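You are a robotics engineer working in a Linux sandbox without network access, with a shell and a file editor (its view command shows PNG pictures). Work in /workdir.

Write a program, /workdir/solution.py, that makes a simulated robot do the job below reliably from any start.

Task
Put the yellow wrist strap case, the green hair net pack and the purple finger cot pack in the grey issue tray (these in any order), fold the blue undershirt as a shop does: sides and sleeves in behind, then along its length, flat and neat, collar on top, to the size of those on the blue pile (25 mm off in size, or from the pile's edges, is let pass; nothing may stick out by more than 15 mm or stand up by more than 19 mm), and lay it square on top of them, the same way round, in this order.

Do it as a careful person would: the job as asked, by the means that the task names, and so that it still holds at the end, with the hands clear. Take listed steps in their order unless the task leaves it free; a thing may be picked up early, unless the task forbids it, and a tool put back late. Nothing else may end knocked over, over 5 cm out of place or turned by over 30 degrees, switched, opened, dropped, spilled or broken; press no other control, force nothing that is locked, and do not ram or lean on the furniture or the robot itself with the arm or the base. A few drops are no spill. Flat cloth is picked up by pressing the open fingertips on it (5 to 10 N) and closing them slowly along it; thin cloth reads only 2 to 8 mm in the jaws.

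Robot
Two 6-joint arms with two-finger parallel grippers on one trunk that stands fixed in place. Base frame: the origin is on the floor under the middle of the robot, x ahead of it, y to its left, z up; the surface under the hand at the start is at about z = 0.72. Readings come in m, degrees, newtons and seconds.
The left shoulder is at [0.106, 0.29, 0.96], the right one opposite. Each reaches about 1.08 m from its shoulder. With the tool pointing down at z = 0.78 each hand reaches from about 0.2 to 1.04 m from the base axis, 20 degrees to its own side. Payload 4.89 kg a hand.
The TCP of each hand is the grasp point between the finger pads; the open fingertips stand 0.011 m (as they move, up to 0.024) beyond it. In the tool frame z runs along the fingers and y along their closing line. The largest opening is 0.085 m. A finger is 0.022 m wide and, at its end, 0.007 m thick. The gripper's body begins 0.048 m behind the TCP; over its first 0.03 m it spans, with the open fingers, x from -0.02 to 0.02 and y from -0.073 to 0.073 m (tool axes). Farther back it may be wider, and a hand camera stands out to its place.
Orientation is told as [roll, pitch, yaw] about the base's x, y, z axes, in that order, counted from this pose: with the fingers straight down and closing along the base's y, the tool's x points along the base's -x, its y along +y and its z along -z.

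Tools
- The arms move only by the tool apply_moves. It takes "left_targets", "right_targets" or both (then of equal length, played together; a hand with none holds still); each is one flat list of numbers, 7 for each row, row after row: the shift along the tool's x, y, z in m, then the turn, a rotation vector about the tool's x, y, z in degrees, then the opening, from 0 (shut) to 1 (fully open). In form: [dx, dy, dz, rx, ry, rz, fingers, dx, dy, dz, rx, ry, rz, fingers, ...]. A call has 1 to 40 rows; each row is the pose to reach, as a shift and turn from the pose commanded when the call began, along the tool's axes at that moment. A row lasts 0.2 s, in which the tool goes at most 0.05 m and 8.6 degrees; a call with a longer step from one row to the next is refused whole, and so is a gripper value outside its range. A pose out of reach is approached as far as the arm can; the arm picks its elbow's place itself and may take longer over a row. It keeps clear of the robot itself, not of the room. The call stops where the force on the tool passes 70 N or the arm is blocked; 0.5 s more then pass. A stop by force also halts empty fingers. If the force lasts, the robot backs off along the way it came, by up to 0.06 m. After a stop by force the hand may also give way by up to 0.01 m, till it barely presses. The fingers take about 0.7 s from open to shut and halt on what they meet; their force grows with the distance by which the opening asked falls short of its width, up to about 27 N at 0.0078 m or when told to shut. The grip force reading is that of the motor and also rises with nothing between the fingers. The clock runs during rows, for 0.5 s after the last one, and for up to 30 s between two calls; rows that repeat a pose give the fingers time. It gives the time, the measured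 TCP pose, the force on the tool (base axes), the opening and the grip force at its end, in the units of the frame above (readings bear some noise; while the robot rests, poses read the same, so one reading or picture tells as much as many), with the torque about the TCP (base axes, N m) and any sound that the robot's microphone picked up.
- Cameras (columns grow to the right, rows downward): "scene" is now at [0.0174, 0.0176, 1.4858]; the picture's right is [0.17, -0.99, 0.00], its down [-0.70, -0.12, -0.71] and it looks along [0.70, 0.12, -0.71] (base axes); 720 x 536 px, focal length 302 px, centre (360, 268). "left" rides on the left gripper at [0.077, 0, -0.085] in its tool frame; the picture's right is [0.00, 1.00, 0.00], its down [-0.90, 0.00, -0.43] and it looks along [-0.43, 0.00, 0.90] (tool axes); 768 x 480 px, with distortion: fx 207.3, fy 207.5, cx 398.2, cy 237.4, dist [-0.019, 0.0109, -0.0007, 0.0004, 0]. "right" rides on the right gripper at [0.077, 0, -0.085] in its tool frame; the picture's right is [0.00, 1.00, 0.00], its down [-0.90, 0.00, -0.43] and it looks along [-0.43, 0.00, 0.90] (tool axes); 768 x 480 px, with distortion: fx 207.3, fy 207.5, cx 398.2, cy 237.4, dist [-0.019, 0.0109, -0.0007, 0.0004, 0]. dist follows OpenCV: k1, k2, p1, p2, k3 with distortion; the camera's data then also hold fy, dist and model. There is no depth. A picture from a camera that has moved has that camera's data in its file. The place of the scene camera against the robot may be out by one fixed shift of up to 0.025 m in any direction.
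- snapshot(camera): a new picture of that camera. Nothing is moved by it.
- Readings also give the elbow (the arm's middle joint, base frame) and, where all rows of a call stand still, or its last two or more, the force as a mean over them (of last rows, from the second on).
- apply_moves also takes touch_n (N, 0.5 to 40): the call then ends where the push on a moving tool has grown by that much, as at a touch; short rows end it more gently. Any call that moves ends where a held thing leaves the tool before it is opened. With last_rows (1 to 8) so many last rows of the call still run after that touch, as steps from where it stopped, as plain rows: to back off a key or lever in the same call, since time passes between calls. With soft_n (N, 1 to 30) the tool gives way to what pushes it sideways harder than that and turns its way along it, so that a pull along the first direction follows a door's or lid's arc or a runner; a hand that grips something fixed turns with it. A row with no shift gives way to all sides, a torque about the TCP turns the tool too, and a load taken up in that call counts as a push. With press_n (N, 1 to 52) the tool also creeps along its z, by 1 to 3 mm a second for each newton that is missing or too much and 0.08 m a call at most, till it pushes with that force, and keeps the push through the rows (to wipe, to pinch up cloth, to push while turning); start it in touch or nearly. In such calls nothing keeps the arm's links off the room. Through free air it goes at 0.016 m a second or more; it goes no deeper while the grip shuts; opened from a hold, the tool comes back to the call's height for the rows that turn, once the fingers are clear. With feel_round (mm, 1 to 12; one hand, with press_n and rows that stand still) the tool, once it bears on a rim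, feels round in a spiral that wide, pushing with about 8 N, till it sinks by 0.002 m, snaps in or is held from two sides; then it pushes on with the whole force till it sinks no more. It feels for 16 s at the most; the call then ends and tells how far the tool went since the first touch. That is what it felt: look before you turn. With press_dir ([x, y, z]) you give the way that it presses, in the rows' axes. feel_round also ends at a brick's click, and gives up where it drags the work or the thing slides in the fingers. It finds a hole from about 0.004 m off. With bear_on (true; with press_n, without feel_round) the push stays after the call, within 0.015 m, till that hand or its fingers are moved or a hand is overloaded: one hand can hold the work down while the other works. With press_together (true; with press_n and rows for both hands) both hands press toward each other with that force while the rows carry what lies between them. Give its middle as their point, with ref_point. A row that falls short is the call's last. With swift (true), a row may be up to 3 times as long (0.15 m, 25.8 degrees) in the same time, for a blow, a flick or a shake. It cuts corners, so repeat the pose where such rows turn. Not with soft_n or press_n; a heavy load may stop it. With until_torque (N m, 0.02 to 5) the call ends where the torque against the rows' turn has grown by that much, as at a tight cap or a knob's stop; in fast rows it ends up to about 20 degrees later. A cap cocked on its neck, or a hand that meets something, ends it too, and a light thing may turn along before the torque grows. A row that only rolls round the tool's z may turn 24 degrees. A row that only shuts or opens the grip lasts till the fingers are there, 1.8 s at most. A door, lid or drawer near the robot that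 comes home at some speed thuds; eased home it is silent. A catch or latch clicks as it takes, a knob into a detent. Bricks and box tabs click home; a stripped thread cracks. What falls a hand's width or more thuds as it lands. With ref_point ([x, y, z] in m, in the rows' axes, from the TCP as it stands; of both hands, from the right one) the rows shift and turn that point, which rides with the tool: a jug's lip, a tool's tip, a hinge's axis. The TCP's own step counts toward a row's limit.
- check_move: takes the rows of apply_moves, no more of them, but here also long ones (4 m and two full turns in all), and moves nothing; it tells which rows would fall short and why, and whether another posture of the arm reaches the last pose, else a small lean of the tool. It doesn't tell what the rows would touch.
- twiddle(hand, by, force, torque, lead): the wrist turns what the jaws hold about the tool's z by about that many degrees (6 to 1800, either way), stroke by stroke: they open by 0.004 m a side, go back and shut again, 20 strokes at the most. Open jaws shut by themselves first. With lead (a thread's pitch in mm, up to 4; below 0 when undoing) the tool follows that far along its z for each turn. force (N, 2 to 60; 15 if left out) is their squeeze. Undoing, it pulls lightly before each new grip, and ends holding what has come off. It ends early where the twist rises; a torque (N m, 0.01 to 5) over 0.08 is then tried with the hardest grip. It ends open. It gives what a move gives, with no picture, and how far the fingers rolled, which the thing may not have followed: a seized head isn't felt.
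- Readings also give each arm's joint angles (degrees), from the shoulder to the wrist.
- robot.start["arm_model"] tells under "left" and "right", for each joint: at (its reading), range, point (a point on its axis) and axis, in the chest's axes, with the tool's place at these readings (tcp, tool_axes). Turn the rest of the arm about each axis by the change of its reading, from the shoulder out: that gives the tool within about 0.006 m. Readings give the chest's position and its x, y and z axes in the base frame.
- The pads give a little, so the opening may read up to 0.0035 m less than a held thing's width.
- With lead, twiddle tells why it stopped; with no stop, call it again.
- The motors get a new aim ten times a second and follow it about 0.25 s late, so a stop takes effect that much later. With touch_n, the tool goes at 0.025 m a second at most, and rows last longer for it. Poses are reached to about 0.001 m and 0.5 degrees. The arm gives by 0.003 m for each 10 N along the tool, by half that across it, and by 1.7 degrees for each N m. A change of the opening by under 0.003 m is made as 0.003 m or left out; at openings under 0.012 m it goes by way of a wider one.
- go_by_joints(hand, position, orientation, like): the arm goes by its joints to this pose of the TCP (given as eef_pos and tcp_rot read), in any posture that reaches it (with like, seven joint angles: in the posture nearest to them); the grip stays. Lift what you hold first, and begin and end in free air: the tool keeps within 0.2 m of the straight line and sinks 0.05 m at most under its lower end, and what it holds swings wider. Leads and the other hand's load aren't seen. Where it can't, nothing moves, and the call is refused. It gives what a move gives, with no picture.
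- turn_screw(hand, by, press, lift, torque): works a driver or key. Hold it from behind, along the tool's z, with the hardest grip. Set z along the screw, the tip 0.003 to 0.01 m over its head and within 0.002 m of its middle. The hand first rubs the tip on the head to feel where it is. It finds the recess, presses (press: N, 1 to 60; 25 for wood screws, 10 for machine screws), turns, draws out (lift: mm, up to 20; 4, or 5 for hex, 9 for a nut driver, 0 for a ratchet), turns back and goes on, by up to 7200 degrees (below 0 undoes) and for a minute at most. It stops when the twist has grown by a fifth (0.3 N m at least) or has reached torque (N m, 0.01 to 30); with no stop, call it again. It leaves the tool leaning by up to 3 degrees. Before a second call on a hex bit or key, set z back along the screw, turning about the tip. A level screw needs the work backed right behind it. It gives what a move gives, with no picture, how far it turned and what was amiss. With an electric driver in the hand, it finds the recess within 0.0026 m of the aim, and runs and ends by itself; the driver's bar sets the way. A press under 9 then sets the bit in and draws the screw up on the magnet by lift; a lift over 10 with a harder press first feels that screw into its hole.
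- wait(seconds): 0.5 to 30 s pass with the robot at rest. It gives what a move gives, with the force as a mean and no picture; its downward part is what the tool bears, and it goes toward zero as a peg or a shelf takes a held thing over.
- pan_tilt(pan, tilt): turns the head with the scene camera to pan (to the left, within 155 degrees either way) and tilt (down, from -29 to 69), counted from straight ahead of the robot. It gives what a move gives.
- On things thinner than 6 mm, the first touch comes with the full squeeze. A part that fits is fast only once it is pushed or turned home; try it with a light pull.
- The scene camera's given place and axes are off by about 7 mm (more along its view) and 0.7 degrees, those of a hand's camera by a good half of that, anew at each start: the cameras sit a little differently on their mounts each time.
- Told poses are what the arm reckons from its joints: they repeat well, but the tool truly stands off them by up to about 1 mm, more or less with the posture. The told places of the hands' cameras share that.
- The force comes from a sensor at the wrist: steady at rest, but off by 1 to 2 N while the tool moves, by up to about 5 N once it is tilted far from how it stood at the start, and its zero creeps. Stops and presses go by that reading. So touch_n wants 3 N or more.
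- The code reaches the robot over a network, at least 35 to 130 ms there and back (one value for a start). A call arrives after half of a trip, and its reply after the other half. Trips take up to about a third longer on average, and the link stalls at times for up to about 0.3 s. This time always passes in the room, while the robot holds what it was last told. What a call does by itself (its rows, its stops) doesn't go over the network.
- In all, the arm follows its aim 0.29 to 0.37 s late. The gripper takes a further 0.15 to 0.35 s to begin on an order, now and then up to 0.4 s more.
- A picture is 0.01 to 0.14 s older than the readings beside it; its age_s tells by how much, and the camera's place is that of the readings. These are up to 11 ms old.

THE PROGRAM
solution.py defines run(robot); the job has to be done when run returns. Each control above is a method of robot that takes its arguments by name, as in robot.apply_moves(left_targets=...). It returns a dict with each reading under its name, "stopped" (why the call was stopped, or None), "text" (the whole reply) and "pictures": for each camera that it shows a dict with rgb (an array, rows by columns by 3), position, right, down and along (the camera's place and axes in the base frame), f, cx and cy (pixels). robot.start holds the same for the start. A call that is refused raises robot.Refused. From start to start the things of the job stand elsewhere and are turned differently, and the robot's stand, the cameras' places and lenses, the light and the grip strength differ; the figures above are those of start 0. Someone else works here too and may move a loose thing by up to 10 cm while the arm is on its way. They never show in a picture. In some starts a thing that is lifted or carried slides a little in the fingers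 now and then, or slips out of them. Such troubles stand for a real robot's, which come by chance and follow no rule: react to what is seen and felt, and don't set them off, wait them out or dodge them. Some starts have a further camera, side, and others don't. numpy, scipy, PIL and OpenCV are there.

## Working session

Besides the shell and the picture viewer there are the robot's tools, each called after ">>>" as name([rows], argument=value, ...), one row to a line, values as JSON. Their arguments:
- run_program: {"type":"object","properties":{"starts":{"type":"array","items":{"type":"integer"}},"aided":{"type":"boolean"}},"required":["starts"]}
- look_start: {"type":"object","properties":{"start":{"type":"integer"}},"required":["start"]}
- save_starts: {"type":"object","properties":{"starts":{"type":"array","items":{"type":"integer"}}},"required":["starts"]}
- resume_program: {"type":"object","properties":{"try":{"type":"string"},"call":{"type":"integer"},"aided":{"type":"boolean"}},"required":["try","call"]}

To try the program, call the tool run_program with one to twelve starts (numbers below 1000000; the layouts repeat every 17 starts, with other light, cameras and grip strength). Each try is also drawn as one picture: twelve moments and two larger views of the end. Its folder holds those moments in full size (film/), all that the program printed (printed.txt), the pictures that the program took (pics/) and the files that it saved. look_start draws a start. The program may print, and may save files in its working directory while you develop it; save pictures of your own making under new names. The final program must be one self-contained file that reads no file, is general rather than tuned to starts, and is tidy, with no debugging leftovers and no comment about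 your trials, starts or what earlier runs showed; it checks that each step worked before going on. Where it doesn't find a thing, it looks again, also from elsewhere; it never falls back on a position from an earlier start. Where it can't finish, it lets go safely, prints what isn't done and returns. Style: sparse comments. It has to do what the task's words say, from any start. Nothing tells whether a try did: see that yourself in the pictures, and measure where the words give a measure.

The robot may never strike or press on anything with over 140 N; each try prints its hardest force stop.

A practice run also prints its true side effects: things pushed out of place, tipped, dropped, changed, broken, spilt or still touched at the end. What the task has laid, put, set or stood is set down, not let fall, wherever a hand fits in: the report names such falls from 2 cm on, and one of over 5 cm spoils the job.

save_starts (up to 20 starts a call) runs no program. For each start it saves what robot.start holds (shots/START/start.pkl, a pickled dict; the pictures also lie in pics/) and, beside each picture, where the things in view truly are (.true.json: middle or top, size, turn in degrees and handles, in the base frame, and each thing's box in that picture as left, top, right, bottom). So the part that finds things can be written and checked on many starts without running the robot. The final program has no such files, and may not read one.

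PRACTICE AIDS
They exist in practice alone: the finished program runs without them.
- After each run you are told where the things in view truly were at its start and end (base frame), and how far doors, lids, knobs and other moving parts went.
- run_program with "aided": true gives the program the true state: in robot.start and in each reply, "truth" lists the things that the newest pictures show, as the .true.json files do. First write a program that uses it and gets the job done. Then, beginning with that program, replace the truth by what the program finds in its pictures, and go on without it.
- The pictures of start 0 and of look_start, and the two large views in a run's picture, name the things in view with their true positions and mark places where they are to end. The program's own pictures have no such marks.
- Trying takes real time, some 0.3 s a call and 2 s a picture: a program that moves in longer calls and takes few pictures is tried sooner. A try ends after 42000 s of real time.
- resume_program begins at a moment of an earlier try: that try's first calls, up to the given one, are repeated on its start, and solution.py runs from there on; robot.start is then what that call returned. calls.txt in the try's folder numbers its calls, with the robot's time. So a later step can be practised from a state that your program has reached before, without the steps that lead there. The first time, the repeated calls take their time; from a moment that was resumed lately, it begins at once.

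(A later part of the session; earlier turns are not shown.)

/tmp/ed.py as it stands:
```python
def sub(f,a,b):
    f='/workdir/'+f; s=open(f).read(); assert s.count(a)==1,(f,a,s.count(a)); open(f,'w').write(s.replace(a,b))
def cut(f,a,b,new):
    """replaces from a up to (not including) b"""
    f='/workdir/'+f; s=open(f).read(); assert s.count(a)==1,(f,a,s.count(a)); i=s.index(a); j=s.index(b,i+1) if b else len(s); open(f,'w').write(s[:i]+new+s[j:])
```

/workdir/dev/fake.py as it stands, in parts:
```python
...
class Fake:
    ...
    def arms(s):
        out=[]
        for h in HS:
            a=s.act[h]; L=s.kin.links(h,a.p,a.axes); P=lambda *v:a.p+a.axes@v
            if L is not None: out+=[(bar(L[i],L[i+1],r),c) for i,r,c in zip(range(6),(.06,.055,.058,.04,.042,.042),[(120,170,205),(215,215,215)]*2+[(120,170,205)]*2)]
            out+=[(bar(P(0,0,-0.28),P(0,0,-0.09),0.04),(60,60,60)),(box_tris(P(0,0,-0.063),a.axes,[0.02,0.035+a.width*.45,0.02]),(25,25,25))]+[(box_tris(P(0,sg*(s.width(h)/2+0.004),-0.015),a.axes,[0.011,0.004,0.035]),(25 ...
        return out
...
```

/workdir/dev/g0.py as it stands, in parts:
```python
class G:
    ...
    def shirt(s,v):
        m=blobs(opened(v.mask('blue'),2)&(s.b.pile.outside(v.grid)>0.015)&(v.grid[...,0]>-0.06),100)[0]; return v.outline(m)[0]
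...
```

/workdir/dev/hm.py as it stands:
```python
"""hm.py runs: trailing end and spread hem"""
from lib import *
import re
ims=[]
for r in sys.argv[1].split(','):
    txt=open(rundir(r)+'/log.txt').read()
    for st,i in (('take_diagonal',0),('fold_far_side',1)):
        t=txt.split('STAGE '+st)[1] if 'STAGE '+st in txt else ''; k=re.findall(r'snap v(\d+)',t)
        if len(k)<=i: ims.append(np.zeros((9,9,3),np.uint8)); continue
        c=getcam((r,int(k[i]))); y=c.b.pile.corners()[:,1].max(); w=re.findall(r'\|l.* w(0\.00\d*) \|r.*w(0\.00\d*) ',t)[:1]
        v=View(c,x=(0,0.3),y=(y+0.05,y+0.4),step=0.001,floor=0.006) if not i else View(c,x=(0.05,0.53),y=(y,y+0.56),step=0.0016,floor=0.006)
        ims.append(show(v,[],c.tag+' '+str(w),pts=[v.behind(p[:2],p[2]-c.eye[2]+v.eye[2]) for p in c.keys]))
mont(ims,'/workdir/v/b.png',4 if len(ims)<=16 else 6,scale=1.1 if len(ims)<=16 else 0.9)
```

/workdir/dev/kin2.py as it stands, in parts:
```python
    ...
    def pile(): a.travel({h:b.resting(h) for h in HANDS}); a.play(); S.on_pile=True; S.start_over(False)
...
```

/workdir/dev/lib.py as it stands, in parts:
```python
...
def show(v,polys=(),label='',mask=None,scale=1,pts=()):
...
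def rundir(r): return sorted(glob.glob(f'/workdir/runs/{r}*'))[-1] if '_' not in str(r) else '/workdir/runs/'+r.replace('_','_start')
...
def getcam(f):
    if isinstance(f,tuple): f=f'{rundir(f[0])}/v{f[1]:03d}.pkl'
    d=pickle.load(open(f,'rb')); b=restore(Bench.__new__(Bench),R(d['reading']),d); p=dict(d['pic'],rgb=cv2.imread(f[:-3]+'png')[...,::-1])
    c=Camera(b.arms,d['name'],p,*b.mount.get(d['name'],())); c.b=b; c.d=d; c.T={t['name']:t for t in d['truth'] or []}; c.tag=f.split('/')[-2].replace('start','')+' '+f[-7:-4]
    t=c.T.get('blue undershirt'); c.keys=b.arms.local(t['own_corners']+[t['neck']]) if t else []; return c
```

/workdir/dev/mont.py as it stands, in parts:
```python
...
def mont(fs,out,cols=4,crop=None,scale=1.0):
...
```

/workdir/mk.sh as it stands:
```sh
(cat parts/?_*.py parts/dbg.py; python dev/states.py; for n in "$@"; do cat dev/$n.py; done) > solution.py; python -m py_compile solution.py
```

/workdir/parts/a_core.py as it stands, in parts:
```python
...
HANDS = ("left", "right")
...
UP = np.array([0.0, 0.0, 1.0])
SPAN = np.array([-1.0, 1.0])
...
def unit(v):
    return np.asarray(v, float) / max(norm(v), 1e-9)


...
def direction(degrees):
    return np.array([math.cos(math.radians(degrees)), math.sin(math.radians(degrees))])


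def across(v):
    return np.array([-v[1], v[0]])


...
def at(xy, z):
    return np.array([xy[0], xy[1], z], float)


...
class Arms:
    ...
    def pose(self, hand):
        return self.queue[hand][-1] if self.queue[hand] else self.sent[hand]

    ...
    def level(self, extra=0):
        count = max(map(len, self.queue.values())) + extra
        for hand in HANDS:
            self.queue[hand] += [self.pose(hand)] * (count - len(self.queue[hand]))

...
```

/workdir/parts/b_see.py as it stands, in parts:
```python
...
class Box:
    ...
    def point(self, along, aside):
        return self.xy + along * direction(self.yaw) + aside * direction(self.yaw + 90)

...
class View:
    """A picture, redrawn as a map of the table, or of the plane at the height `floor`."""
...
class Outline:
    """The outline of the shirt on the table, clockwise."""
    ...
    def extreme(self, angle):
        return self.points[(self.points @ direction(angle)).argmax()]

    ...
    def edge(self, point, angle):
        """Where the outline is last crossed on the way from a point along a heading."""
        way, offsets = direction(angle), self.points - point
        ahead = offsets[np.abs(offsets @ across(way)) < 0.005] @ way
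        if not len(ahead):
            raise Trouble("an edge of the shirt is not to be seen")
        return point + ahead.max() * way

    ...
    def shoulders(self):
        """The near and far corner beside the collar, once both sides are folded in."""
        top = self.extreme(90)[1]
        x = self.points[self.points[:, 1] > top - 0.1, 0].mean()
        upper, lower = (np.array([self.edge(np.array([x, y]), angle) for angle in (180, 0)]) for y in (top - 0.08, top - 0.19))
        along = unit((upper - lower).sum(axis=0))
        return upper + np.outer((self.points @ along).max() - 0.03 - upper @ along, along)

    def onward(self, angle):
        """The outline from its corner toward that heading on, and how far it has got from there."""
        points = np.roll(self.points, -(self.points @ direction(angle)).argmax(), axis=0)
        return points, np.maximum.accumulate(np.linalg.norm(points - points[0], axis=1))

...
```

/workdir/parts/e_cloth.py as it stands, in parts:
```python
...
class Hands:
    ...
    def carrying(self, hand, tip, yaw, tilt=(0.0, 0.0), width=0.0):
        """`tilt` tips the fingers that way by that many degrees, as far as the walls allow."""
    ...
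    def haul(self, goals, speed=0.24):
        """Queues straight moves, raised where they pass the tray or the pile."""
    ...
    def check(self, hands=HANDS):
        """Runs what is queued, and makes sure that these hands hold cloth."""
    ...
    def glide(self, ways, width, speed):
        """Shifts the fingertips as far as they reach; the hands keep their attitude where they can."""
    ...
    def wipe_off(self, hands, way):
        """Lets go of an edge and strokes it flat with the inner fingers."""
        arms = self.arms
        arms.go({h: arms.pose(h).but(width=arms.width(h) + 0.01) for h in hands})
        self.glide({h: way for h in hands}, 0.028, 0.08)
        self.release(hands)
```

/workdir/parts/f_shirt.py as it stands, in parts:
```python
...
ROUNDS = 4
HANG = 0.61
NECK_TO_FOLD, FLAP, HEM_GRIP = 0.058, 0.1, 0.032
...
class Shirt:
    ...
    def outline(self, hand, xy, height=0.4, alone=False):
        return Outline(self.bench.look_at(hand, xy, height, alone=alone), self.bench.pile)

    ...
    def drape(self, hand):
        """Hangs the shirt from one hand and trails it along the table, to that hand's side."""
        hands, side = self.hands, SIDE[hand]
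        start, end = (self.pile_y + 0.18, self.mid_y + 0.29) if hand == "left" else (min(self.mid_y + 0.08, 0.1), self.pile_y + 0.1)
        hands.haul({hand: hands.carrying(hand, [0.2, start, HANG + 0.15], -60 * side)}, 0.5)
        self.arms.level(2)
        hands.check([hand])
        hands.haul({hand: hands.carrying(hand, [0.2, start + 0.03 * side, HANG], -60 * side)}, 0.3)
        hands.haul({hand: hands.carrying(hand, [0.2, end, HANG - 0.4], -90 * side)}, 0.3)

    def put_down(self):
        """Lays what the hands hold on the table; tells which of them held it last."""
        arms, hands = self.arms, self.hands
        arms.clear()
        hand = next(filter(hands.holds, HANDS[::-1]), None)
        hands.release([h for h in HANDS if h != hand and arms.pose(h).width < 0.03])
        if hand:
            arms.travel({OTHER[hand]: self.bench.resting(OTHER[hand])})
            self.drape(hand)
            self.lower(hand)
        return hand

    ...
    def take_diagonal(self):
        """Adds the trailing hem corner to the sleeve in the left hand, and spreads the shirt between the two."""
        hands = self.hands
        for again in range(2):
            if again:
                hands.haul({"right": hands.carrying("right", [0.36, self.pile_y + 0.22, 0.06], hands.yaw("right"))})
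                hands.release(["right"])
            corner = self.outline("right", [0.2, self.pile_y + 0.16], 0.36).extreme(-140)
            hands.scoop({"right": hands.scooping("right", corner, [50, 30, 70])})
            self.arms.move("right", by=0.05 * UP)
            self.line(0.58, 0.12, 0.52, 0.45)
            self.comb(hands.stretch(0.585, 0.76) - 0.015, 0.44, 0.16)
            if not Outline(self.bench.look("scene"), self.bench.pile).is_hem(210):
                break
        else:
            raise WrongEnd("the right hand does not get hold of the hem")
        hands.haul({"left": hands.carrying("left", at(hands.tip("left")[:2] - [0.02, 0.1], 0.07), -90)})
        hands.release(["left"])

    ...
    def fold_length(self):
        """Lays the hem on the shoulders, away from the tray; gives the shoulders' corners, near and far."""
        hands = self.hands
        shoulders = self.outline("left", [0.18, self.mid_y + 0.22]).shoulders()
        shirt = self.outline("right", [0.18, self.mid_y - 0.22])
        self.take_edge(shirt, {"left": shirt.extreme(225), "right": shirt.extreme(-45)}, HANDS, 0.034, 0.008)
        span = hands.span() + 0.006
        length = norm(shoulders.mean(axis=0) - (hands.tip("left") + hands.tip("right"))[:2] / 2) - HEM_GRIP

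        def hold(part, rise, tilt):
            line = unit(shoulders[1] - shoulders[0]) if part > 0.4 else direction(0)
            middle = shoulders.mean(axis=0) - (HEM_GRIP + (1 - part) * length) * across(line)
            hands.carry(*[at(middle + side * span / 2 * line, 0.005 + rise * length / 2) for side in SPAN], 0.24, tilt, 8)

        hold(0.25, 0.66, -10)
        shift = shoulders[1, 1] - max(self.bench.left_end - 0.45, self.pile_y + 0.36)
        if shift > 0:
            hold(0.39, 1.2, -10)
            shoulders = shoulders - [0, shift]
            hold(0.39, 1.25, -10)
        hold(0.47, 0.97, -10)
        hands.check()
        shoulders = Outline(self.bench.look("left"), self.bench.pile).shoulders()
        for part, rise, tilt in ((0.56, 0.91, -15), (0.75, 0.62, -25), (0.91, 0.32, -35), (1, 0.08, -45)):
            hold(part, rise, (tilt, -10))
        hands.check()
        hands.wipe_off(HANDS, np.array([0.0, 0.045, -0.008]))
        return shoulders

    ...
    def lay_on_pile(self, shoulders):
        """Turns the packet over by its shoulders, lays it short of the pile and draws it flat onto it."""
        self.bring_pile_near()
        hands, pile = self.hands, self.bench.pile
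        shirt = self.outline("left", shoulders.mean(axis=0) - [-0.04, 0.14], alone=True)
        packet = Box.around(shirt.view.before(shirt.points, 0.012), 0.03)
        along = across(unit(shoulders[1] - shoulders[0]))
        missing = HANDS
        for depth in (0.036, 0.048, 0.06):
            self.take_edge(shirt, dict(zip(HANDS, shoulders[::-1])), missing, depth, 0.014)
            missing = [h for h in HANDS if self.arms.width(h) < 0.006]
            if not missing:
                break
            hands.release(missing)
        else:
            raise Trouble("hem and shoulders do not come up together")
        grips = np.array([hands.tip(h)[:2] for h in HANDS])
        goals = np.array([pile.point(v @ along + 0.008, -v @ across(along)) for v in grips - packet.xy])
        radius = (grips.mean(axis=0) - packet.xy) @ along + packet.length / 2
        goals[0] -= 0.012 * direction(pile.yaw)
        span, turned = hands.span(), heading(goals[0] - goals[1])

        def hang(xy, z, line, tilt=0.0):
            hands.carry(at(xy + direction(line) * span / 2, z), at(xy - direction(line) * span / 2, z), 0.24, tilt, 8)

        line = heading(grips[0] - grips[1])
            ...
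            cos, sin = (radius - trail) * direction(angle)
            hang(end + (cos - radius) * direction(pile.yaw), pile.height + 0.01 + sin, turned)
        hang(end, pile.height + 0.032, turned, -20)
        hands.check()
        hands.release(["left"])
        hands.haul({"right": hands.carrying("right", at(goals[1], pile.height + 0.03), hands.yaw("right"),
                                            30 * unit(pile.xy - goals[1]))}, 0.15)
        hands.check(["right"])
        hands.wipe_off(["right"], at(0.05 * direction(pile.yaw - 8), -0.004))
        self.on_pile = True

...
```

View /workdir/v/b.png

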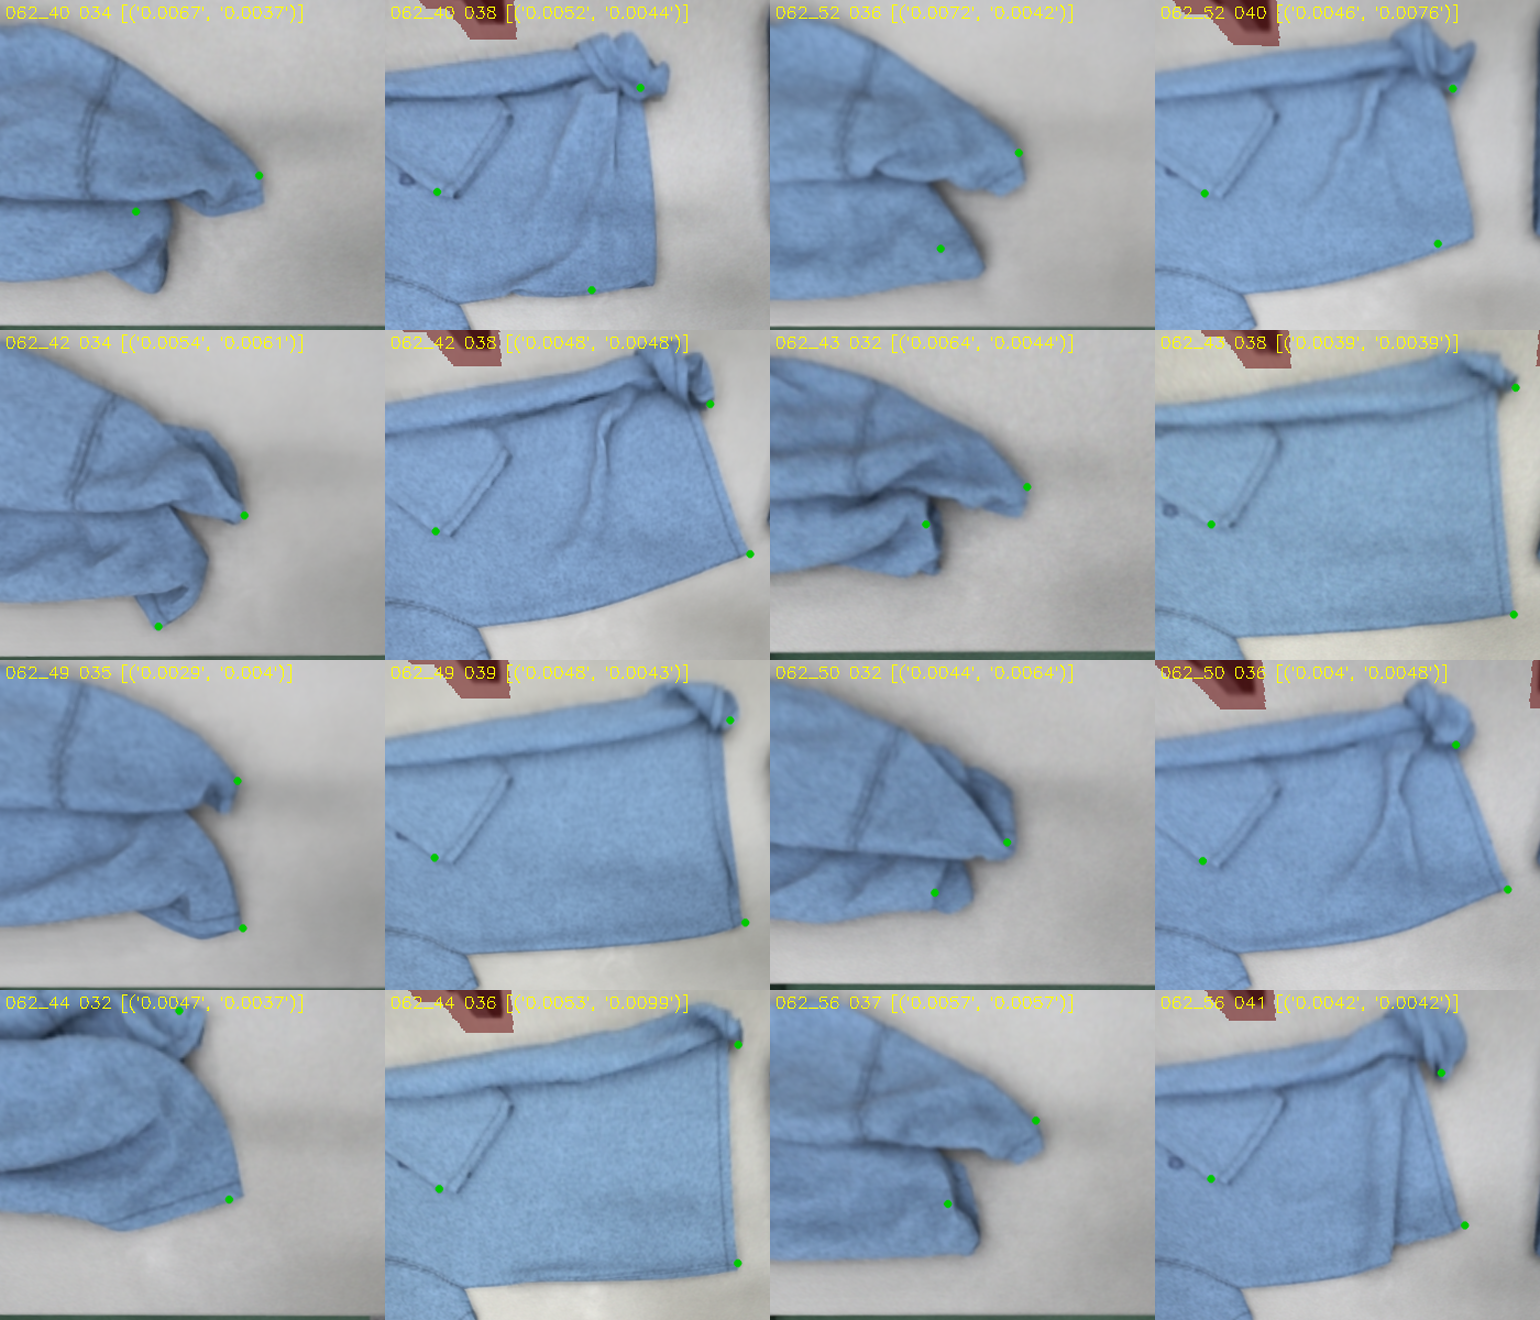

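```bash
cd /workdir; cat > /tmp/e.py <<'E'
from ed import *
F='parts/f_shirt.py'
cut('parts/b_see.py',"        upper, lower = (np.array([self.edge(np.array([x, y])","    def onward",'''        sides = np.array([self.edge(np.array([x, top - 0.08]), angle) for angle in (180, 0)])
        end = np.array([self.edge(point, 90) for point in np.linspace(*sides, 24)[2:-2]])
        return np.c_[sides[:, 0], np.polyval(np.polyfit(*end.T, 1), sides[:, 0]) - 0.016]

''')
cut(F,"        hands.haul({hand: hands.carrying(hand, [0.2, start, HANG + 0.15]","    def put_down",'''        brush = min(0.31, abs(end - start))
        hands.haul({hand: hands.carrying(hand, [0.2, start, HANG + 0.06], -60 * side)}, 0.5)
        self.arms.level(2)
        hands.check([hand])
        for way, z, yaw in ((0.03, HANG + 0.01, 60), (brush, HANG - 0.11, 75), (abs(end - start), HANG - 0.12 + brush - abs(end - start), 90)):
            hands.haul({hand: hands.carrying(hand, [0.2, start + way * side, z], -yaw * side)}, 0.3)

''')
sub(F,"HANG = 0.61","HANG = 0.7")
sub(F,'''            corner = self.outline("right", [0.2, self.pile_y + 0.16], 0.36).extreme(-140)''','''            corner = self.outline("right", [0.2, self.pile_y + 0.26], 0.36).extreme(-140)''')
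sub(F,'''        along = across(unit(shoulders[1] - shoulders[0]))
        missing = HANDS
        for depth in (0.036, 0.048, 0.06):''','''        shoulders, missing = shirt.shoulders(), HANDS
        along = direction(packet.yaw % 180)
        for depth in (0.042, 0.052, 0.062):''')
sub(F,"pile.point(v @ along + 0.008,","pile.point(v @ along + 0.02,")
sub('parts/e_cloth.py','''        self.glide({h: way for h in hands}, 0.028, 0.08)''','''        self.glide({h: way + 0.012 * abs(arms.pose(h).axes[2, 1]) * UP for h in hands}, 0.028, 0.08)''')
sub(F,"np.array([0.0, 0.045, -0.008])","np.array([0.0, 0.045, -0.007])")
sub(F,"at(0.05 * direction(pile.yaw - 8), -0.004)","at(0.05 * direction(pile.yaw - 8), -0.008)")
E
cd /tmp && python e.py; cd /workdir/dev; cat > /tmp/t.py <<'E'
import sys; sys.path.insert(0,'/workdir/dev')
from lib import *
import re
ims=[]
for r in '062_42,062_43,062_49,062_50,062_44,062_56'.split(','):
    txt=open(rundir(r)+'/log.txt').read(); k=re.findall(r'snap v(\d+) left',txt.split('STAGE fold_length')[1])
    for i in k[:3]:
        c=getcam((r,int(i))); o=Outline(View(c),c.b.pile); sh=o.shoulders(); n=sh.mean(0)
        ims.append(show(View(c,x=n[0]+SPAN*0.17,y=(n[1]-0.12,n[1]+0.06),step=0.001,floor=0.004),[sh],c.tag))
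mont(ims,'/workdir/v/a.png',9,scale=1)
E
python /tmp/t.py; timeout 550 python kin.py 2>&1 | cut -c1-200
```

```text
0 mid 0.08 t 127.6 cpu 3
1 mid 0.04 t 125.8 cpu 2
2 mid 0.18 t 128.0 cpu 2
3 mid -0.02 t 125.8 cpu 3
4 mid 0.05 t 125.4 cpu 2
5 mid 0.18 t 124.4 cpu 2
6 mid 0.14 t 126.0 cpu 2
7 mid 0.08 t 125.4 cpu 2
8 mid 0.14 t 126.4 cpu 2
9 mid 0.13 t 127.0 cpu 2
10 mid 0.01 t 126.2 cpu 2
11 mid 0.15 t 123.0 cpu 2
12 mid 0.02 t 125.8 cpu 2
13 mid -0.01 t 3.2 cpu 1 ('trail', ['attempt', 'trail:78', 'drape'], 'the hands do not reach far enough to handle t', '') ('take_diagonal', ['attempt', 'take_diagonal:89', 'scooping'], 'the right hand
14 mid -0.01 t 2.6 cpu 1 ('trail', ['attempt', 'trail:78', 'drape'], 'the hands do not reach far enough to handle t', '') ('take_diagonal', ['attempt', 'take_diagonal:92', 'comb'], 'the hands do not r
15 mid 0.19 t 123.2 cpu 2
16 mid 0.23 t 126.4 cpu 2
```

View /workdir/v/a.png

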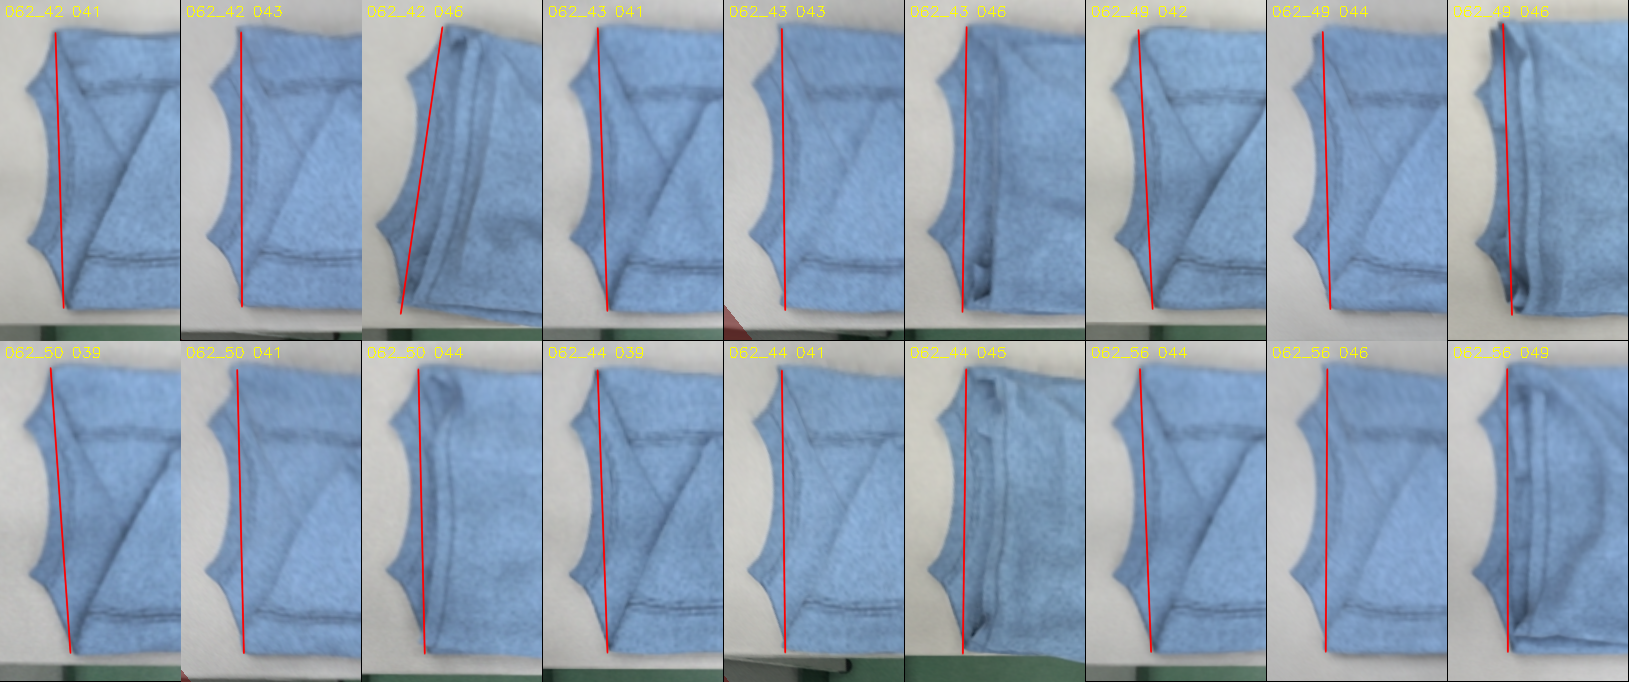

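```bash
cd /workdir; sh mk.sh m0 m1
```

```text
(no output)
```

>>> run_program(starts=[40,52,51,53,54,55,58,45,46,59,47,48], aided=true)

```text
start 40: the program ran to its end; ended at 203 s after 124 calls; force stops 1, the hardest at 75 N; side effects: undershirt is still touched; picture: runs/063_start40/film.png
truly, at the start (base frame, m): yellow wrist strap case middle [0.672, 0.305, 0.733], turned -88.0 degrees; tray top [0.913, 0.414, 0.724], turned -63.0 degrees; green hair net pack middle [0.532, 0.321, 0.735], turned -115.0 degrees; purple finger cot pack middle [0.511, 0.431, 0.735], turned 132.0 degrees; blue undershirt middle [0.717, -0.009, 0.759], its own corners (two of the hem, then the upper outer ends) [[0.615, 0.075, 0.722], [0.68, 0.025, 0.722], [0.681, -0.069, 0.721], [0.684, 0.132, 0.721]], the middle of its top edge [0.827, -0.06, 0.722], 14% lying open
truly, at the end (base frame, m): yellow wrist strap case middle [1.059, 0.482, 0.737], turned -178.0 degrees; tray top [1.11, 0.479, 0.724], turned -89.0 degrees; green hair net pack middle [1.156, 0.508, 0.739], turned -178.0 degrees; purple finger cot pack middle [1.159, 0.45, 0.739], turned -178.0 degrees; blue undershirt middle [0.796, 0.179, 0.724], its own corners (two of the hem, then the upper outer ends) [[0.887, -0.178, 0.727], [0.62, -0.193, 0.726], [0.486, 0.352, 0.726], [0.757, 0.363, 0.729]], the middle of its top edge [0.847, 0.484, 0.722], 74% lying open; folded blue undershirt middle [0.834, -0.408, 0.769], turned -87.0 degrees; folded blue undershirt middle [0.843, -0.401, 0.729], turned -89.0 degrees; folded blue undershirt middle [0.849, -0.403, 0.749], turned -86.0 degrees
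wall 03:11:03

start 52: the program ran to its end; ended at 364 s after 205 calls; force stops 0; side effects: none; picture: runs/063_start52/film.png
truly, at the start (base frame, m): yellow wrist strap case middle [0.779, 0.34, 0.733], turned -68.0 degrees; tray top [0.953, 0.36, 0.724], turned -101.0 degrees; green hair net pack middle [0.679, 0.245, 0.735], turned -82.0 degrees; purple finger cot pack middle [0.588, 0.374, 0.735], turned 77.0 degrees; blue undershirt middle [0.792, -0.047, 0.759], its own corners (two of the hem, then the upper outer ends) [[0.682, 0.027, 0.722], [0.752, -0.017, 0.722], [0.762, -0.11, 0.721], [0.746, 0.091, 0.721]], the middle of its top edge [0.907, -0.086, 0.722], 14% lying open
truly, at the end (base frame, m): yellow wrist strap case middle [0.909, 0.375, 0.737], turned -10.0 degrees; tray top [0.952, 0.363, 0.724], turned -101.0 degrees; green hair net pack middle [1.003, 0.378, 0.739], turned -12.0 degrees; purple finger cot pack middle [0.994, 0.316, 0.739], turned -13.0 degrees; blue undershirt middle [0.845, -0.533, 0.791], its own corners (two of the hem, then the upper outer ends) [[0.978, -0.439, 0.796], [1.006, -0.611, 0.792], [0.888, -0.5, 0.784], [0.844, -0.563, 0.802]], the middle of its top edge [1.007, -0.513, 0.787], 27% lying open; folded blue undershirt middle [0.854, -0.53, 0.769], turned -91.0 degrees; folded blue undershirt middle [0.871, -0.53, 0.749], turned -90.0 degrees; folded blue undershirt middle [0.865, -0.529, 0.729], turned -93.0 degrees
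wall 03:11:05

start 51: the program ran to its end; ended at 368 s after 211 calls; force stops 0; side effects: none; picture: runs/063_start51/film.png
truly, at the start (base frame, m): yellow wrist strap case middle [0.855, 0.353, 0.733], turned -100.0 degrees; tray top [1.048, 0.251, 0.724], turned -70.0 degrees; green hair net pack middle [0.752, 0.376, 0.735], turned -115.0 degrees; purple finger cot pack middle [0.655, 0.399, 0.735], turned -97.0 degrees; blue undershirt middle [0.743, -0.088, 0.759], its own corners (two of the hem, then the upper outer ends) [[0.633, -0.015, 0.722], [0.703, -0.058, 0.722], [0.714, -0.151, 0.721], [0.696, 0.049, 0.721]], the middle of its top edge [0.858, -0.127, 0.722], 14% lying open
truly, at the end (base frame, m): yellow wrist strap case middle [1.017, 0.253, 0.737], turned -160.0 degrees; tray top [1.049, 0.256, 0.724], turned -69.0 degrees; green hair net pack middle [1.087, 0.299, 0.739], turned -159.0 degrees; purple finger cot pack middle [1.104, 0.24, 0.739], turned -161.0 degrees; blue undershirt middle [0.86, -0.496, 0.79], its own corners (two of the hem, then the upper outer ends) [[1.024, -0.503, 0.789], [0.993, -0.582, 0.787], [0.883, -0.475, 0.784], [0.857, -0.537, 0.79]], the middle of its top edge [1.028, -0.528, 0.787], 28% lying open; folded blue undershirt middle [0.879, -0.501, 0.769], turned -108.0 degrees; folded blue undershirt middle [0.892, -0.503, 0.749], turned -106.0 degrees; folded blue undershirt middle [0.876, -0.49, 0.729], turned -109.0 degrees
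wall 03:11:04

start 53: the program ran to its end; ended at 366 s after 197 calls; force stops 0; side effects: none; picture: runs/063_start53/film.png
truly, at the start (base frame, m): yellow wrist strap case middle [0.82, 0.256, 0.733], turned -126.0 degrees; tray top [0.928, 0.451, 0.724], turned -88.0 degrees; green hair net pack middle [0.721, 0.366, 0.735], turned -79.0 degrees; purple finger cot pack middle [0.646, 0.31, 0.735], turned -74.0 degrees; blue undershirt middle [0.804, -0.088, 0.759], its own corners (two of the hem, then the upper outer ends) [[0.696, -0.01, 0.722], [0.765, -0.056, 0.722], [0.772, -0.15, 0.721], [0.761, 0.051, 0.721]], the middle of its top edge [0.917, -0.131, 0.722], 14% lying open
truly, at the end (base frame, m): yellow wrist strap case middle [0.895, 0.454, 0.737], turned 180.0 degrees; tray top [0.932, 0.453, 0.724], turned -88.0 degrees; green hair net pack middle [0.982, 0.474, 0.739], turned -179.0 degrees; purple finger cot pack middle [0.983, 0.413, 0.739], turned -2.0 degrees; blue undershirt middle [0.799, -0.386, 0.79], its own corners (two of the hem, then the upper outer ends) [[0.961, -0.381, 0.784], [0.902, -0.502, 0.788], [0.836, -0.379, 0.784], [0.782, -0.403, 0.792]], the middle of its top edge [0.965, -0.412, 0.783], 27% lying open; folded blue undershirt middle [0.83, -0.407, 0.769], turned -103.0 degrees; folded blue undershirt middle [0.842, -0.413, 0.749], turned -100.0 degrees; folded blue undershirt middle [0.837, -0.404, 0.729], turned -103.0 degrees
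wall 03:11:04

start 54: the program ran to its end; ended at 42 s after 36 calls; force stops 0; side effects: none; picture: runs/063_start54/film.png
truly, at the start (base frame, m): yellow wrist strap case middle [0.798, 0.237, 0.733], turned -63.0 degrees; tray top [0.996, 0.285, 0.724], turned -124.0 degrees; green hair net pack middle [0.646, 0.394, 0.735], turned -94.0 degrees; purple finger cot pack middle [0.603, 0.244, 0.735], turned -105.0 degrees; blue undershirt middle [0.73, -0.16, 0.759], its own corners (two of the hem, then the upper outer ends) [[0.608, -0.109, 0.722], [0.685, -0.138, 0.722], [0.713, -0.227, 0.721], [0.658, -0.034, 0.721]], the middle of its top edge [0.85, -0.176, 0.722], 14% lying open
truly, at the end (base frame, m): yellow wrist strap case middle [0.798, 0.237, 0.733], turned -63.0 degrees; tray top [0.996, 0.285, 0.724], turned -124.0 degrees; green hair net pack middle [0.603, 0.445, 0.735], turned -92.0 degrees; purple finger cot pack middle [0.603, 0.244, 0.735], turned -105.0 degrees; blue undershirt middle [0.73, -0.16, 0.759], its own corners (two of the hem, then the upper outer ends) [[0.608, -0.109, 0.722], [0.685, -0.138, 0.722], [0.713, -0.227, 0.721], [0.658, -0.034, 0.721]], the middle of its top edge [0.85, -0.176, 0.722], 14% lying open; folded blue undershirt middle [0.863, -0.551, 0.769], turned -88.0 degrees; folded blue undershirt middle [0.879, -0.547, 0.749], turned -87.0 degrees; folded blue undershirt middle [0.873, -0.545, 0.729], turned -90.0 degrees
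wall 03:11:22
Not done: the packs into the tray, and so the undershirt too (a move is out of reach or brings the arms too close together).

start 55: the program ran to its end; ended at 186 s after 114 calls; force stops 0; side effects: none; picture: runs/063_start55/film.png
truly, at the start (base frame, m): yellow wrist strap case middle [0.678, 0.432, 0.733], turned -84.0 degrees; tray top [0.888, 0.401, 0.724], turned -123.0 degrees; green hair net pack middle [0.568, 0.374, 0.735], turned -91.0 degrees; purple finger cot pack middle [0.488, 0.367, 0.735], turned 80.0 degrees; blue undershirt middle [0.69, -0.026, 0.759], its own corners (two of the hem, then the upper outer ends) [[0.561, 0.005, 0.722], [0.642, -0.012, 0.722], [0.684, -0.096, 0.721], [0.598, 0.086, 0.721]], the middle of its top edge [0.811, -0.023, 0.722], 14% lying open
truly, at the end (base frame, m): yellow wrist strap case middle [0.848, 0.444, 0.737], turned -34.0 degrees; tray top [0.888, 0.411, 0.724], turned -124.0 degrees; green hair net pack middle [0.939, 0.407, 0.739], turned -34.0 degrees; purple finger cot pack middle [0.908, 0.358, 0.739], turned 146.0 degrees; blue undershirt middle [0.648, 0.324, 0.761], its own corners (two of the hem, then the upper outer ends) [[0.568, 0.436, 0.722], [0.772, 0.293, 0.722], [0.667, 0.373, 0.758], [0.648, 0.427, 0.729]], the middle of its top edge [0.657, 0.373, 0.722], 13% lying open; folded blue undershirt middle [0.786, -0.487, 0.769], turned -92.0 degrees; folded blue undershirt middle [0.803, -0.488, 0.749], turned -91.0 degrees; folded blue undershirt middle [0.797, -0.486, 0.729], turned -93.0 degrees
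wall 03:11:28
Starting the shirt over: the hands do not hold the shirt by its ends.
Not done: the undershirt folded and laid on the pile (the right hand cannot get at the corner at [0.12 0.41]).

start 58: the program ran to its end; ended at 281 s after 150 calls; force stops 1, the hardest at 95 N; side effects: undershirt is still touched; picture: runs/063_start58/film.png
truly, at the start (base frame, m): yellow wrist strap case middle [0.718, 0.284, 0.733], turned -87.0 degrees; tray top [0.879, 0.271, 0.724], turned -91.0 degrees; green hair net pack middle [0.648, 0.294, 0.735], turned -87.0 degrees; purple finger cot pack middle [0.656, 0.42, 0.735], turned -103.0 degrees; blue undershirt middle [0.732, -0.147, 0.759], its own corners (two of the hem, then the upper outer ends) [[0.628, -0.066, 0.722], [0.695, -0.114, 0.722], [0.698, -0.208, 0.721], [0.696, -0.007, 0.721]], the middle of its top edge [0.844, -0.195, 0.722], 14% lying open; grey issue tray middle [0.879, 0.271, 0.737], turned -91.0 degrees
truly, at the end (base frame, m): yellow wrist strap case middle [1.122, 0.429, 0.737], turned 0.0 degrees; tray top [1.167, 0.425, 0.724], turned -90.0 degrees; green hair net pack middle [1.214, 0.449, 0.739], turned 0.0 degrees; purple finger cot pack middle [1.215, 0.391, 0.739], turned 178.0 degrees; blue undershirt middle [0.743, 0.099, 0.733], its own corners (two of the hem, then the upper outer ends) [[0.566, -0.12, 0.722], [0.802, 0.027, 0.723], [0.587, 0.328, 0.791], [0.872, 0.243, 0.723]], the middle of its top edge [0.769, 0.351, 0.722], 38% lying open; folded blue undershirt middle [0.765, -0.458, 0.729], turned -91.0 degrees; folded blue undershirt middle [0.753, -0.463, 0.769], turned -89.0 degrees; folded blue undershirt middle [0.769, -0.461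, 0.749], turned -88.0 degrees
wall 03:11:27
Starting the shirt over: the hands do not hold the shirt by its ends.

start 45: the program ran to its end; ended at 226 s after 133 calls; force stops 0; side effects: none; picture: runs/063_start45/film.png
truly, at the start (base frame, m): yellow wrist strap case middle [0.625, 0.293, 0.733], turned -65.0 degrees; tray top [0.951, 0.354, 0.724], turned -81.0 degrees; green hair net pack middle [0.63, 0.433, 0.735], turned -50.0 degrees; purple finger cot pack middle [0.541, 0.42, 0.735], turned -71.0 degrees; blue undershirt middle [0.734, 0.01, 0.759], its own corners (two of the hem, then the upper outer ends) [[0.641, 0.105, 0.722], [0.701, 0.048, 0.722], [0.693, -0.045, 0.721], [0.716, 0.155, 0.721]], the middle of its top edge [0.839, -0.051, 0.722], 14% lying open
truly, at the end (base frame, m): yellow wrist strap case middle [0.903, 0.356, 0.737], turned 11.0 degrees; tray top [0.948, 0.358, 0.724], turned -82.0 degrees; green hair net pack middle [0.988, 0.392, 0.739], turned -172.0 degrees; purple finger cot pack middle [1.0, 0.331, 0.739], turned -175.0 degrees; blue undershirt middle [0.653, -0.149, 0.755], its own corners (two of the hem, then the upper outer ends) [[0.709, -0.109, 0.793], [0.671, -0.088, 0.744], [0.624, 0.049, 0.723], [0.718, -0.226, 0.721]], the middle of its top edge [0.697, -0.026, 0.746], 14% lying open; folded blue undershirt middle [0.793, -0.428, 0.769], turned -72.0 degrees; folded blue undershirt middle [0.806, -0.431, 0.749], turned -71.0 degrees; folded blue undershirt middle [0.799, -0.424, 0.729], turned -74.0 degrees
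wall 03:11:02
Starting the shirt over: the hands do not hold the shirt by its ends.
Not done: the undershirt folded and laid on the pile (no sleeve lies spread out).

start 46: the program ran to its end; ended at 359 s after 193 calls; force stops 0; side effects: none; picture: runs/063_start46/film.png
truly, at the start (base frame, m): yellow wrist strap case middle [0.635, 0.245, 0.733], turned -89.0 degrees; tray top [0.881, 0.334, 0.724], turned -93.0 degrees; green hair net pack middle [0.697, 0.378, 0.735], turned -113.0 degrees; purple finger cot pack middle [0.565, 0.371, 0.735], turned -94.0 degrees; blue undershirt middle [0.706, -0.132, 0.759], its own corners (two of the hem, then the upper outer ends) [[0.585, -0.077, 0.722], [0.661, -0.109, 0.722], [0.686, -0.199, 0.721], [0.638, -0.004, 0.721]], the middle of its top edge [0.825, -0.153, 0.722], 14% lying open
truly, at the end (base frame, m): yellow wrist strap case middle [0.838, 0.344, 0.737], turned -2.0 degrees; tray top [0.882, 0.338, 0.724], turned -92.0 degrees; green hair net pack middle [0.931, 0.362, 0.739], turned 178.0 degrees; purple finger cot pack middle [0.93, 0.305, 0.739], turned 178.0 degrees; blue undershirt middle [0.777, -0.577, 0.791], its own corners (two of the hem, then the upper outer ends) [[0.903, -0.474, 0.783], [0.913, -0.592, 0.791], [0.8, -0.526, 0.788], [0.791, -0.604, 0.788]], the middle of its top edge [0.933, -0.493, 0.78], 28% lying open; folded blue undershirt middle [0.798, -0.567, 0.769], turned -69.0 degrees; folded blue undershirt middle [0.81, -0.572, 0.749], turned -68.0 degrees; folded blue undershirt middle [0.803, -0.568, 0.729], turned -70.0 degrees; grey issue tray middle [0.882, 0.338, 0.737], turned -92.0 degrees
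wall 03:11:20

start 59: the program ran to its end; ended at 333 s after 185 calls; force stops 0; side effects: none; picture: runs/063_start59/film.png
truly, at the start (base frame, m): yellow wrist strap case middle [0.714, 0.339, 0.733], turned -96.0 degrees; tray top [0.895, 0.359, 0.724], turned -63.0 degrees; green hair net pack middle [0.543, 0.3, 0.735], turned -89.0 degrees; purple finger cot pack middle [0.606, 0.347, 0.735], turned -81.0 degrees; blue undershirt middle [0.774, -0.074, 0.759], its own corners (two of the hem, then the upper outer ends) [[0.648, -0.032, 0.722], [0.727, -0.055, 0.722], [0.762, -0.143, 0.721], [0.693, 0.046, 0.721]], the middle of its top edge [0.895, -0.082, 0.722], 14% lying open
truly, at the end (base frame, m): yellow wrist strap case middle [0.848, 0.348, 0.737], turned -154.0 degrees; tray top [0.89, 0.362, 0.724], turned -64.0 degrees; green hair net pack middle [0.921, 0.408, 0.739], turned -153.0 degrees; purple finger cot pack middle [0.943, 0.356, 0.739], turned -153.0 degrees; blue undershirt middle [0.785, -0.47, 0.79], its own corners (two of the hem, then the upper outer ends) [[0.951, -0.465, 0.783], [0.918, -0.595, 0.792], [0.805, -0.469, 0.784], [0.783, -0.488, 0.788]], the middle of its top edge [0.953, -0.507, 0.78], 28% lying open; folded blue undershirt middle [0.81, -0.477, 0.769], turned -108.0 degrees; folded blue undershirt middle [0.82, -0.478, 0.749], turned -107.0 degrees; folded blue undershirt middle [0.815, -0.469, 0.729], turned -109.0 degrees
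wall 03:11:18

start 47: the program ran to its end; ended at 134 s after 90 calls; force stops 0; side effects: none; picture: runs/063_start47/film.png
truly, at the start (base frame, m): yellow wrist strap case middle [0.739, -0.262, 0.733], turned -128.0 degrees; tray top [0.813, -0.438, 0.724], turned -100.0 degrees; green hair net pack middle [0.679, -0.187, 0.735], turned -146.0 degrees; purple finger cot pack middle [0.574, -0.171, 0.735], turned -135.0 degrees; blue undershirt middle [0.475, -0.542, 0.759], its own corners (two of the hem, then the upper outer ends) [[0.486, -0.41, 0.722], [0.482, -0.492, 0.722], [0.405, -0.546, 0.721], [0.572, -0.434, 0.721]], the middle of its top edge [0.496, -0.661, 0.722], 14% lying open
truly, at the end (base frame, m): yellow wrist strap case middle [0.764, -0.423, 0.737], turned 175.0 degrees; tray top [0.814, -0.436, 0.724], turned -100.0 degrees; green hair net pack middle [0.858, -0.414, 0.739], turned 173.0 degrees; purple finger cot pack middle [0.856, -0.477, 0.739], turned 169.0 degrees; blue undershirt middle [0.475, -0.542, 0.758], its own corners (two of the hem, then the upper outer ends) [[0.485, -0.409, 0.722], [0.482, -0.492, 0.722], [0.405, -0.546, 0.721], [0.579, -0.434, 0.727]], the middle of its top edge [0.496, -0.661, 0.722], 14% lying open; folded blue undershirt middle [0.151, -0.953, 0.769], turned -137.0 degrees; folded blue undershirt middle [0.162, -0.967, 0.749], turned -136.0 degrees; folded blue undershirt middle [0.159, -0.961, 0.729], turned -139.0 degrees
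wall 03:11:22
Starting the shirt over: the hands do not reach far enough to handle the shirt.
Not done: the undershirt folded and laid on the pile (the hands do not reach far enough to handle the shirt).
Not done: the undershirt back on the table (the hands do not reach far enough to handle the shirt).

start 48: the program ran to its end; ended at 119 s after 85 calls; force stops 0; side effects: undershirt is still touched; picture: runs/063_start48/film.png
truly, at the start (base frame, m): yellow wrist strap case middle [0.68, -0.305, 0.733], turned -93.0 degrees; tray top [0.899, -0.427, 0.724], turned -134.0 degrees; green hair net pack middle [0.821, -0.199, 0.735], turned -113.0 degrees; purple finger cot pack middle [0.699, -0.178, 0.735], turned -17.0 degrees; blue undershirt middle [0.524, -0.62, 0.759], its own corners (two of the hem, then the upper outer ends) [[0.436, -0.52, 0.722], [0.493, -0.581, 0.722], [0.479, -0.673, 0.721], [0.514, -0.475, 0.721]], the middle of its top edge [0.624, -0.688, 0.722], 14% lying open
truly, at the end (base frame, m): yellow wrist strap case middle [1.121, -0.451, 0.737], turned -42.0 degrees; tray top [1.156, -0.49, 0.724], turned -135.0 degrees; green hair net pack middle [1.206, -0.504, 0.739], turned -45.0 degrees; purple finger cot pack middle [1.166, -0.552, 0.739], turned -48.0 degrees; blue undershirt middle [0.517, -0.615, 0.776], its own corners (two of the hem, then the upper outer ends) [[0.436, -0.52, 0.722], [0.493, -0.58, 0.722], [0.479, -0.673, 0.721], [0.515, -0.481, 0.845]], the middle of its top edge [0.621, -0.662, 0.722], 13% lying open; grey issue tray middle [1.156, -0.49, 0.737], turned -135.0 degrees
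wall 03:11:02
Starting the shirt over: the hands do not reach far enough to handle the shirt.
Not done: the undershirt folded and laid on the pile (the hands do not reach far enough to handle the shirt).
Not done: the undershirt back on the table (the hands do not reach far enough to handle the shirt).
Not done: the tray back in its place (a move is out of reach or brings the arms too close together).
```

```bash
cd /workdir/dev; cat > tr.sh <<'E'
for d in ../runs/$1_start*; do echo "== ${d##*start} $(tail -1 $d/log.txt | cut -c1-24)"; grep -E 'TROUBLE|FAIL|^gaps' $d/log.txt | sed -E 's/(fold_and_lay|g|attempt|_nosmooth|run|do|_spyfal):[0-9]+ //g' | cut -c1-${2:-260}; done
E
sh tr.sh 063 420; python hm.py 063_40,063_55,063_58,063_45,063_52,063_51,063_53,063_46,063_59
```

```text
== 40 FAIL run:1760 run:1805 d
FAIL fold_near_side:1422 scoop:1206 check_grip:1225 check:1216 _spyplay:1766 play:300 call:1746 RuntimeError: stopped in row 17 (left hand): the force on the tool passed its limit at 75 N (the readings are from after the stop); the commanded pose is now the measured one[[-1.8, 27.8, 0.0, 147.4, 193.1, 97.3, 79.6], [0.4635, 0.3288, 0.7471], [-16.5, -10.0, 84.0], [8.9, 29.6, 0.0, 107.1, 142.2, 87.3, 63.5], [0.6323, -0.
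== 45 #90 [2336s t=226.3] 2 |l
TROUBLE Trouble the hands do not hold the shirt by its ends take_neck:1382 stretch:1240
TROUBLE Trouble no sleeve lies spread out take_neck:1375 sleeve:638
== 46 #132 [3300s t=358.6] 2 |
== 47 #57 [1151s t=133.6] 2 |l
TROUBLE Trouble the hands do not reach far enough to handle the shirt trail:1349 drape:1316 haul:1088
TROUBLE Trouble the hands do not reach far enough to handle the shirt start_over:1632 put_down:1330 drape:1316 haul:1088
TROUBLE Trouble the hands do not reach far enough to handle the shirt put_down:1330 drape:1316 haul:1088
== 48 #53 [630s t=118.8] 11 |l
TROUBLE Trouble the hands do not reach far enough to handle the shirt trail:1349 drape:1316 haul:1088
TROUBLE Trouble the hands do not reach far enough to handle the shirt start_over:1632 put_down:1330 drape:1316 haul:1088
TROUBLE Trouble the hands do not reach far enough to handle the shirt put_down:1330 drape:1316 haul:1088
TROUBLE Trouble a move is out of reach or brings the arms too close together move_tray:1687 move_tray:1020 _spyplay:1766 play:288
gaps [0.06, -0.05, -0.06] ('left', array([0.146, 0.019, 0.025]), array([ 0.36, -0.35, -0.87]), True, 34) ('right', array([0.542, 0.404, 0.068]), array([ 0.62,  0.  , -0.79]), True, 32)
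== 51 #143 [3204s t=368.1] 2 |
== 52 #140 [3284s t=364.1] 2 |
== 53 #135 [3495s t=365.5] 2 |
== 54 #19 [73s t=41.7] 8 |l [0
TROUBLE Trouble a move is out of reach or brings the arms too close together stow:843 carry:931 _spyplay:1766 play:288
gaps [0.06, 0.06, 0.06, 0.06, 0.06, 0.06, 0.06, 0.06, 0.05, 0.05, 0.04, 0.03, 0.02, 0.01, 0.01, -0.0, -0.01, -0.02, -0.02, -0.03, -0.03, -0.03, -0.03, -0.03, -0.02, -0.02, -0.01, -0.0, 0.01, 0.02, 0.03, 0.05] ('left', array([0.381, 0.346, 0.076]), array([-0.18, -0.38, -0.91]), True, -52) ('right', array([ 0.21, -0.14,  0.37]), array([ 0.17, -0.  , -0.98]), True, 13)
== 55 #76 [1977s t=185.8] 2 |l
TROUBLE Trouble the hands do not hold the shirt by its ends take_diagonal:1363 stretch:1240
TROUBLE Trouble the cloth is not in the jaws take_diagonal:1360 scoop:1206 check_grip:1225 check:1221
TROUBLE Missed the cloth is not in the jaws take_diagonal:1360 scoop:1206 check_grip:1228
TROUBLE Trouble the right hand cannot get at the corner at [0.12 0.41] take_diagonal:1360 scooping:1185
== 58 FAIL run:1760 run:1805 d
TROUBLE Trouble the hands do not hold the shirt by its ends take_neck:1382 stretch:1240
FAIL fold_near_side:1431 check:1216 _spyplay:1766 play:300 call:1746 RuntimeError: stopped in row 16 (right hand): the force on the tool passed its limit at 95 N (the readings are from after the stop); the commanded pose is now the measured one[[-2.0, 21.0, 0.0, 124.3, 157.6, 90.2, 89.4], [0.5896, 0.306, 0.8197], [-12.3, -0.4, 91.5], [12.3, 36.3, 0.0, 116.3, 167.7, 92.2, 101.5], [0.6115, -0.1723, 0.7465], [15.2, 0.9,
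== 59 #125 [3202s t=332.6] 2 |
```

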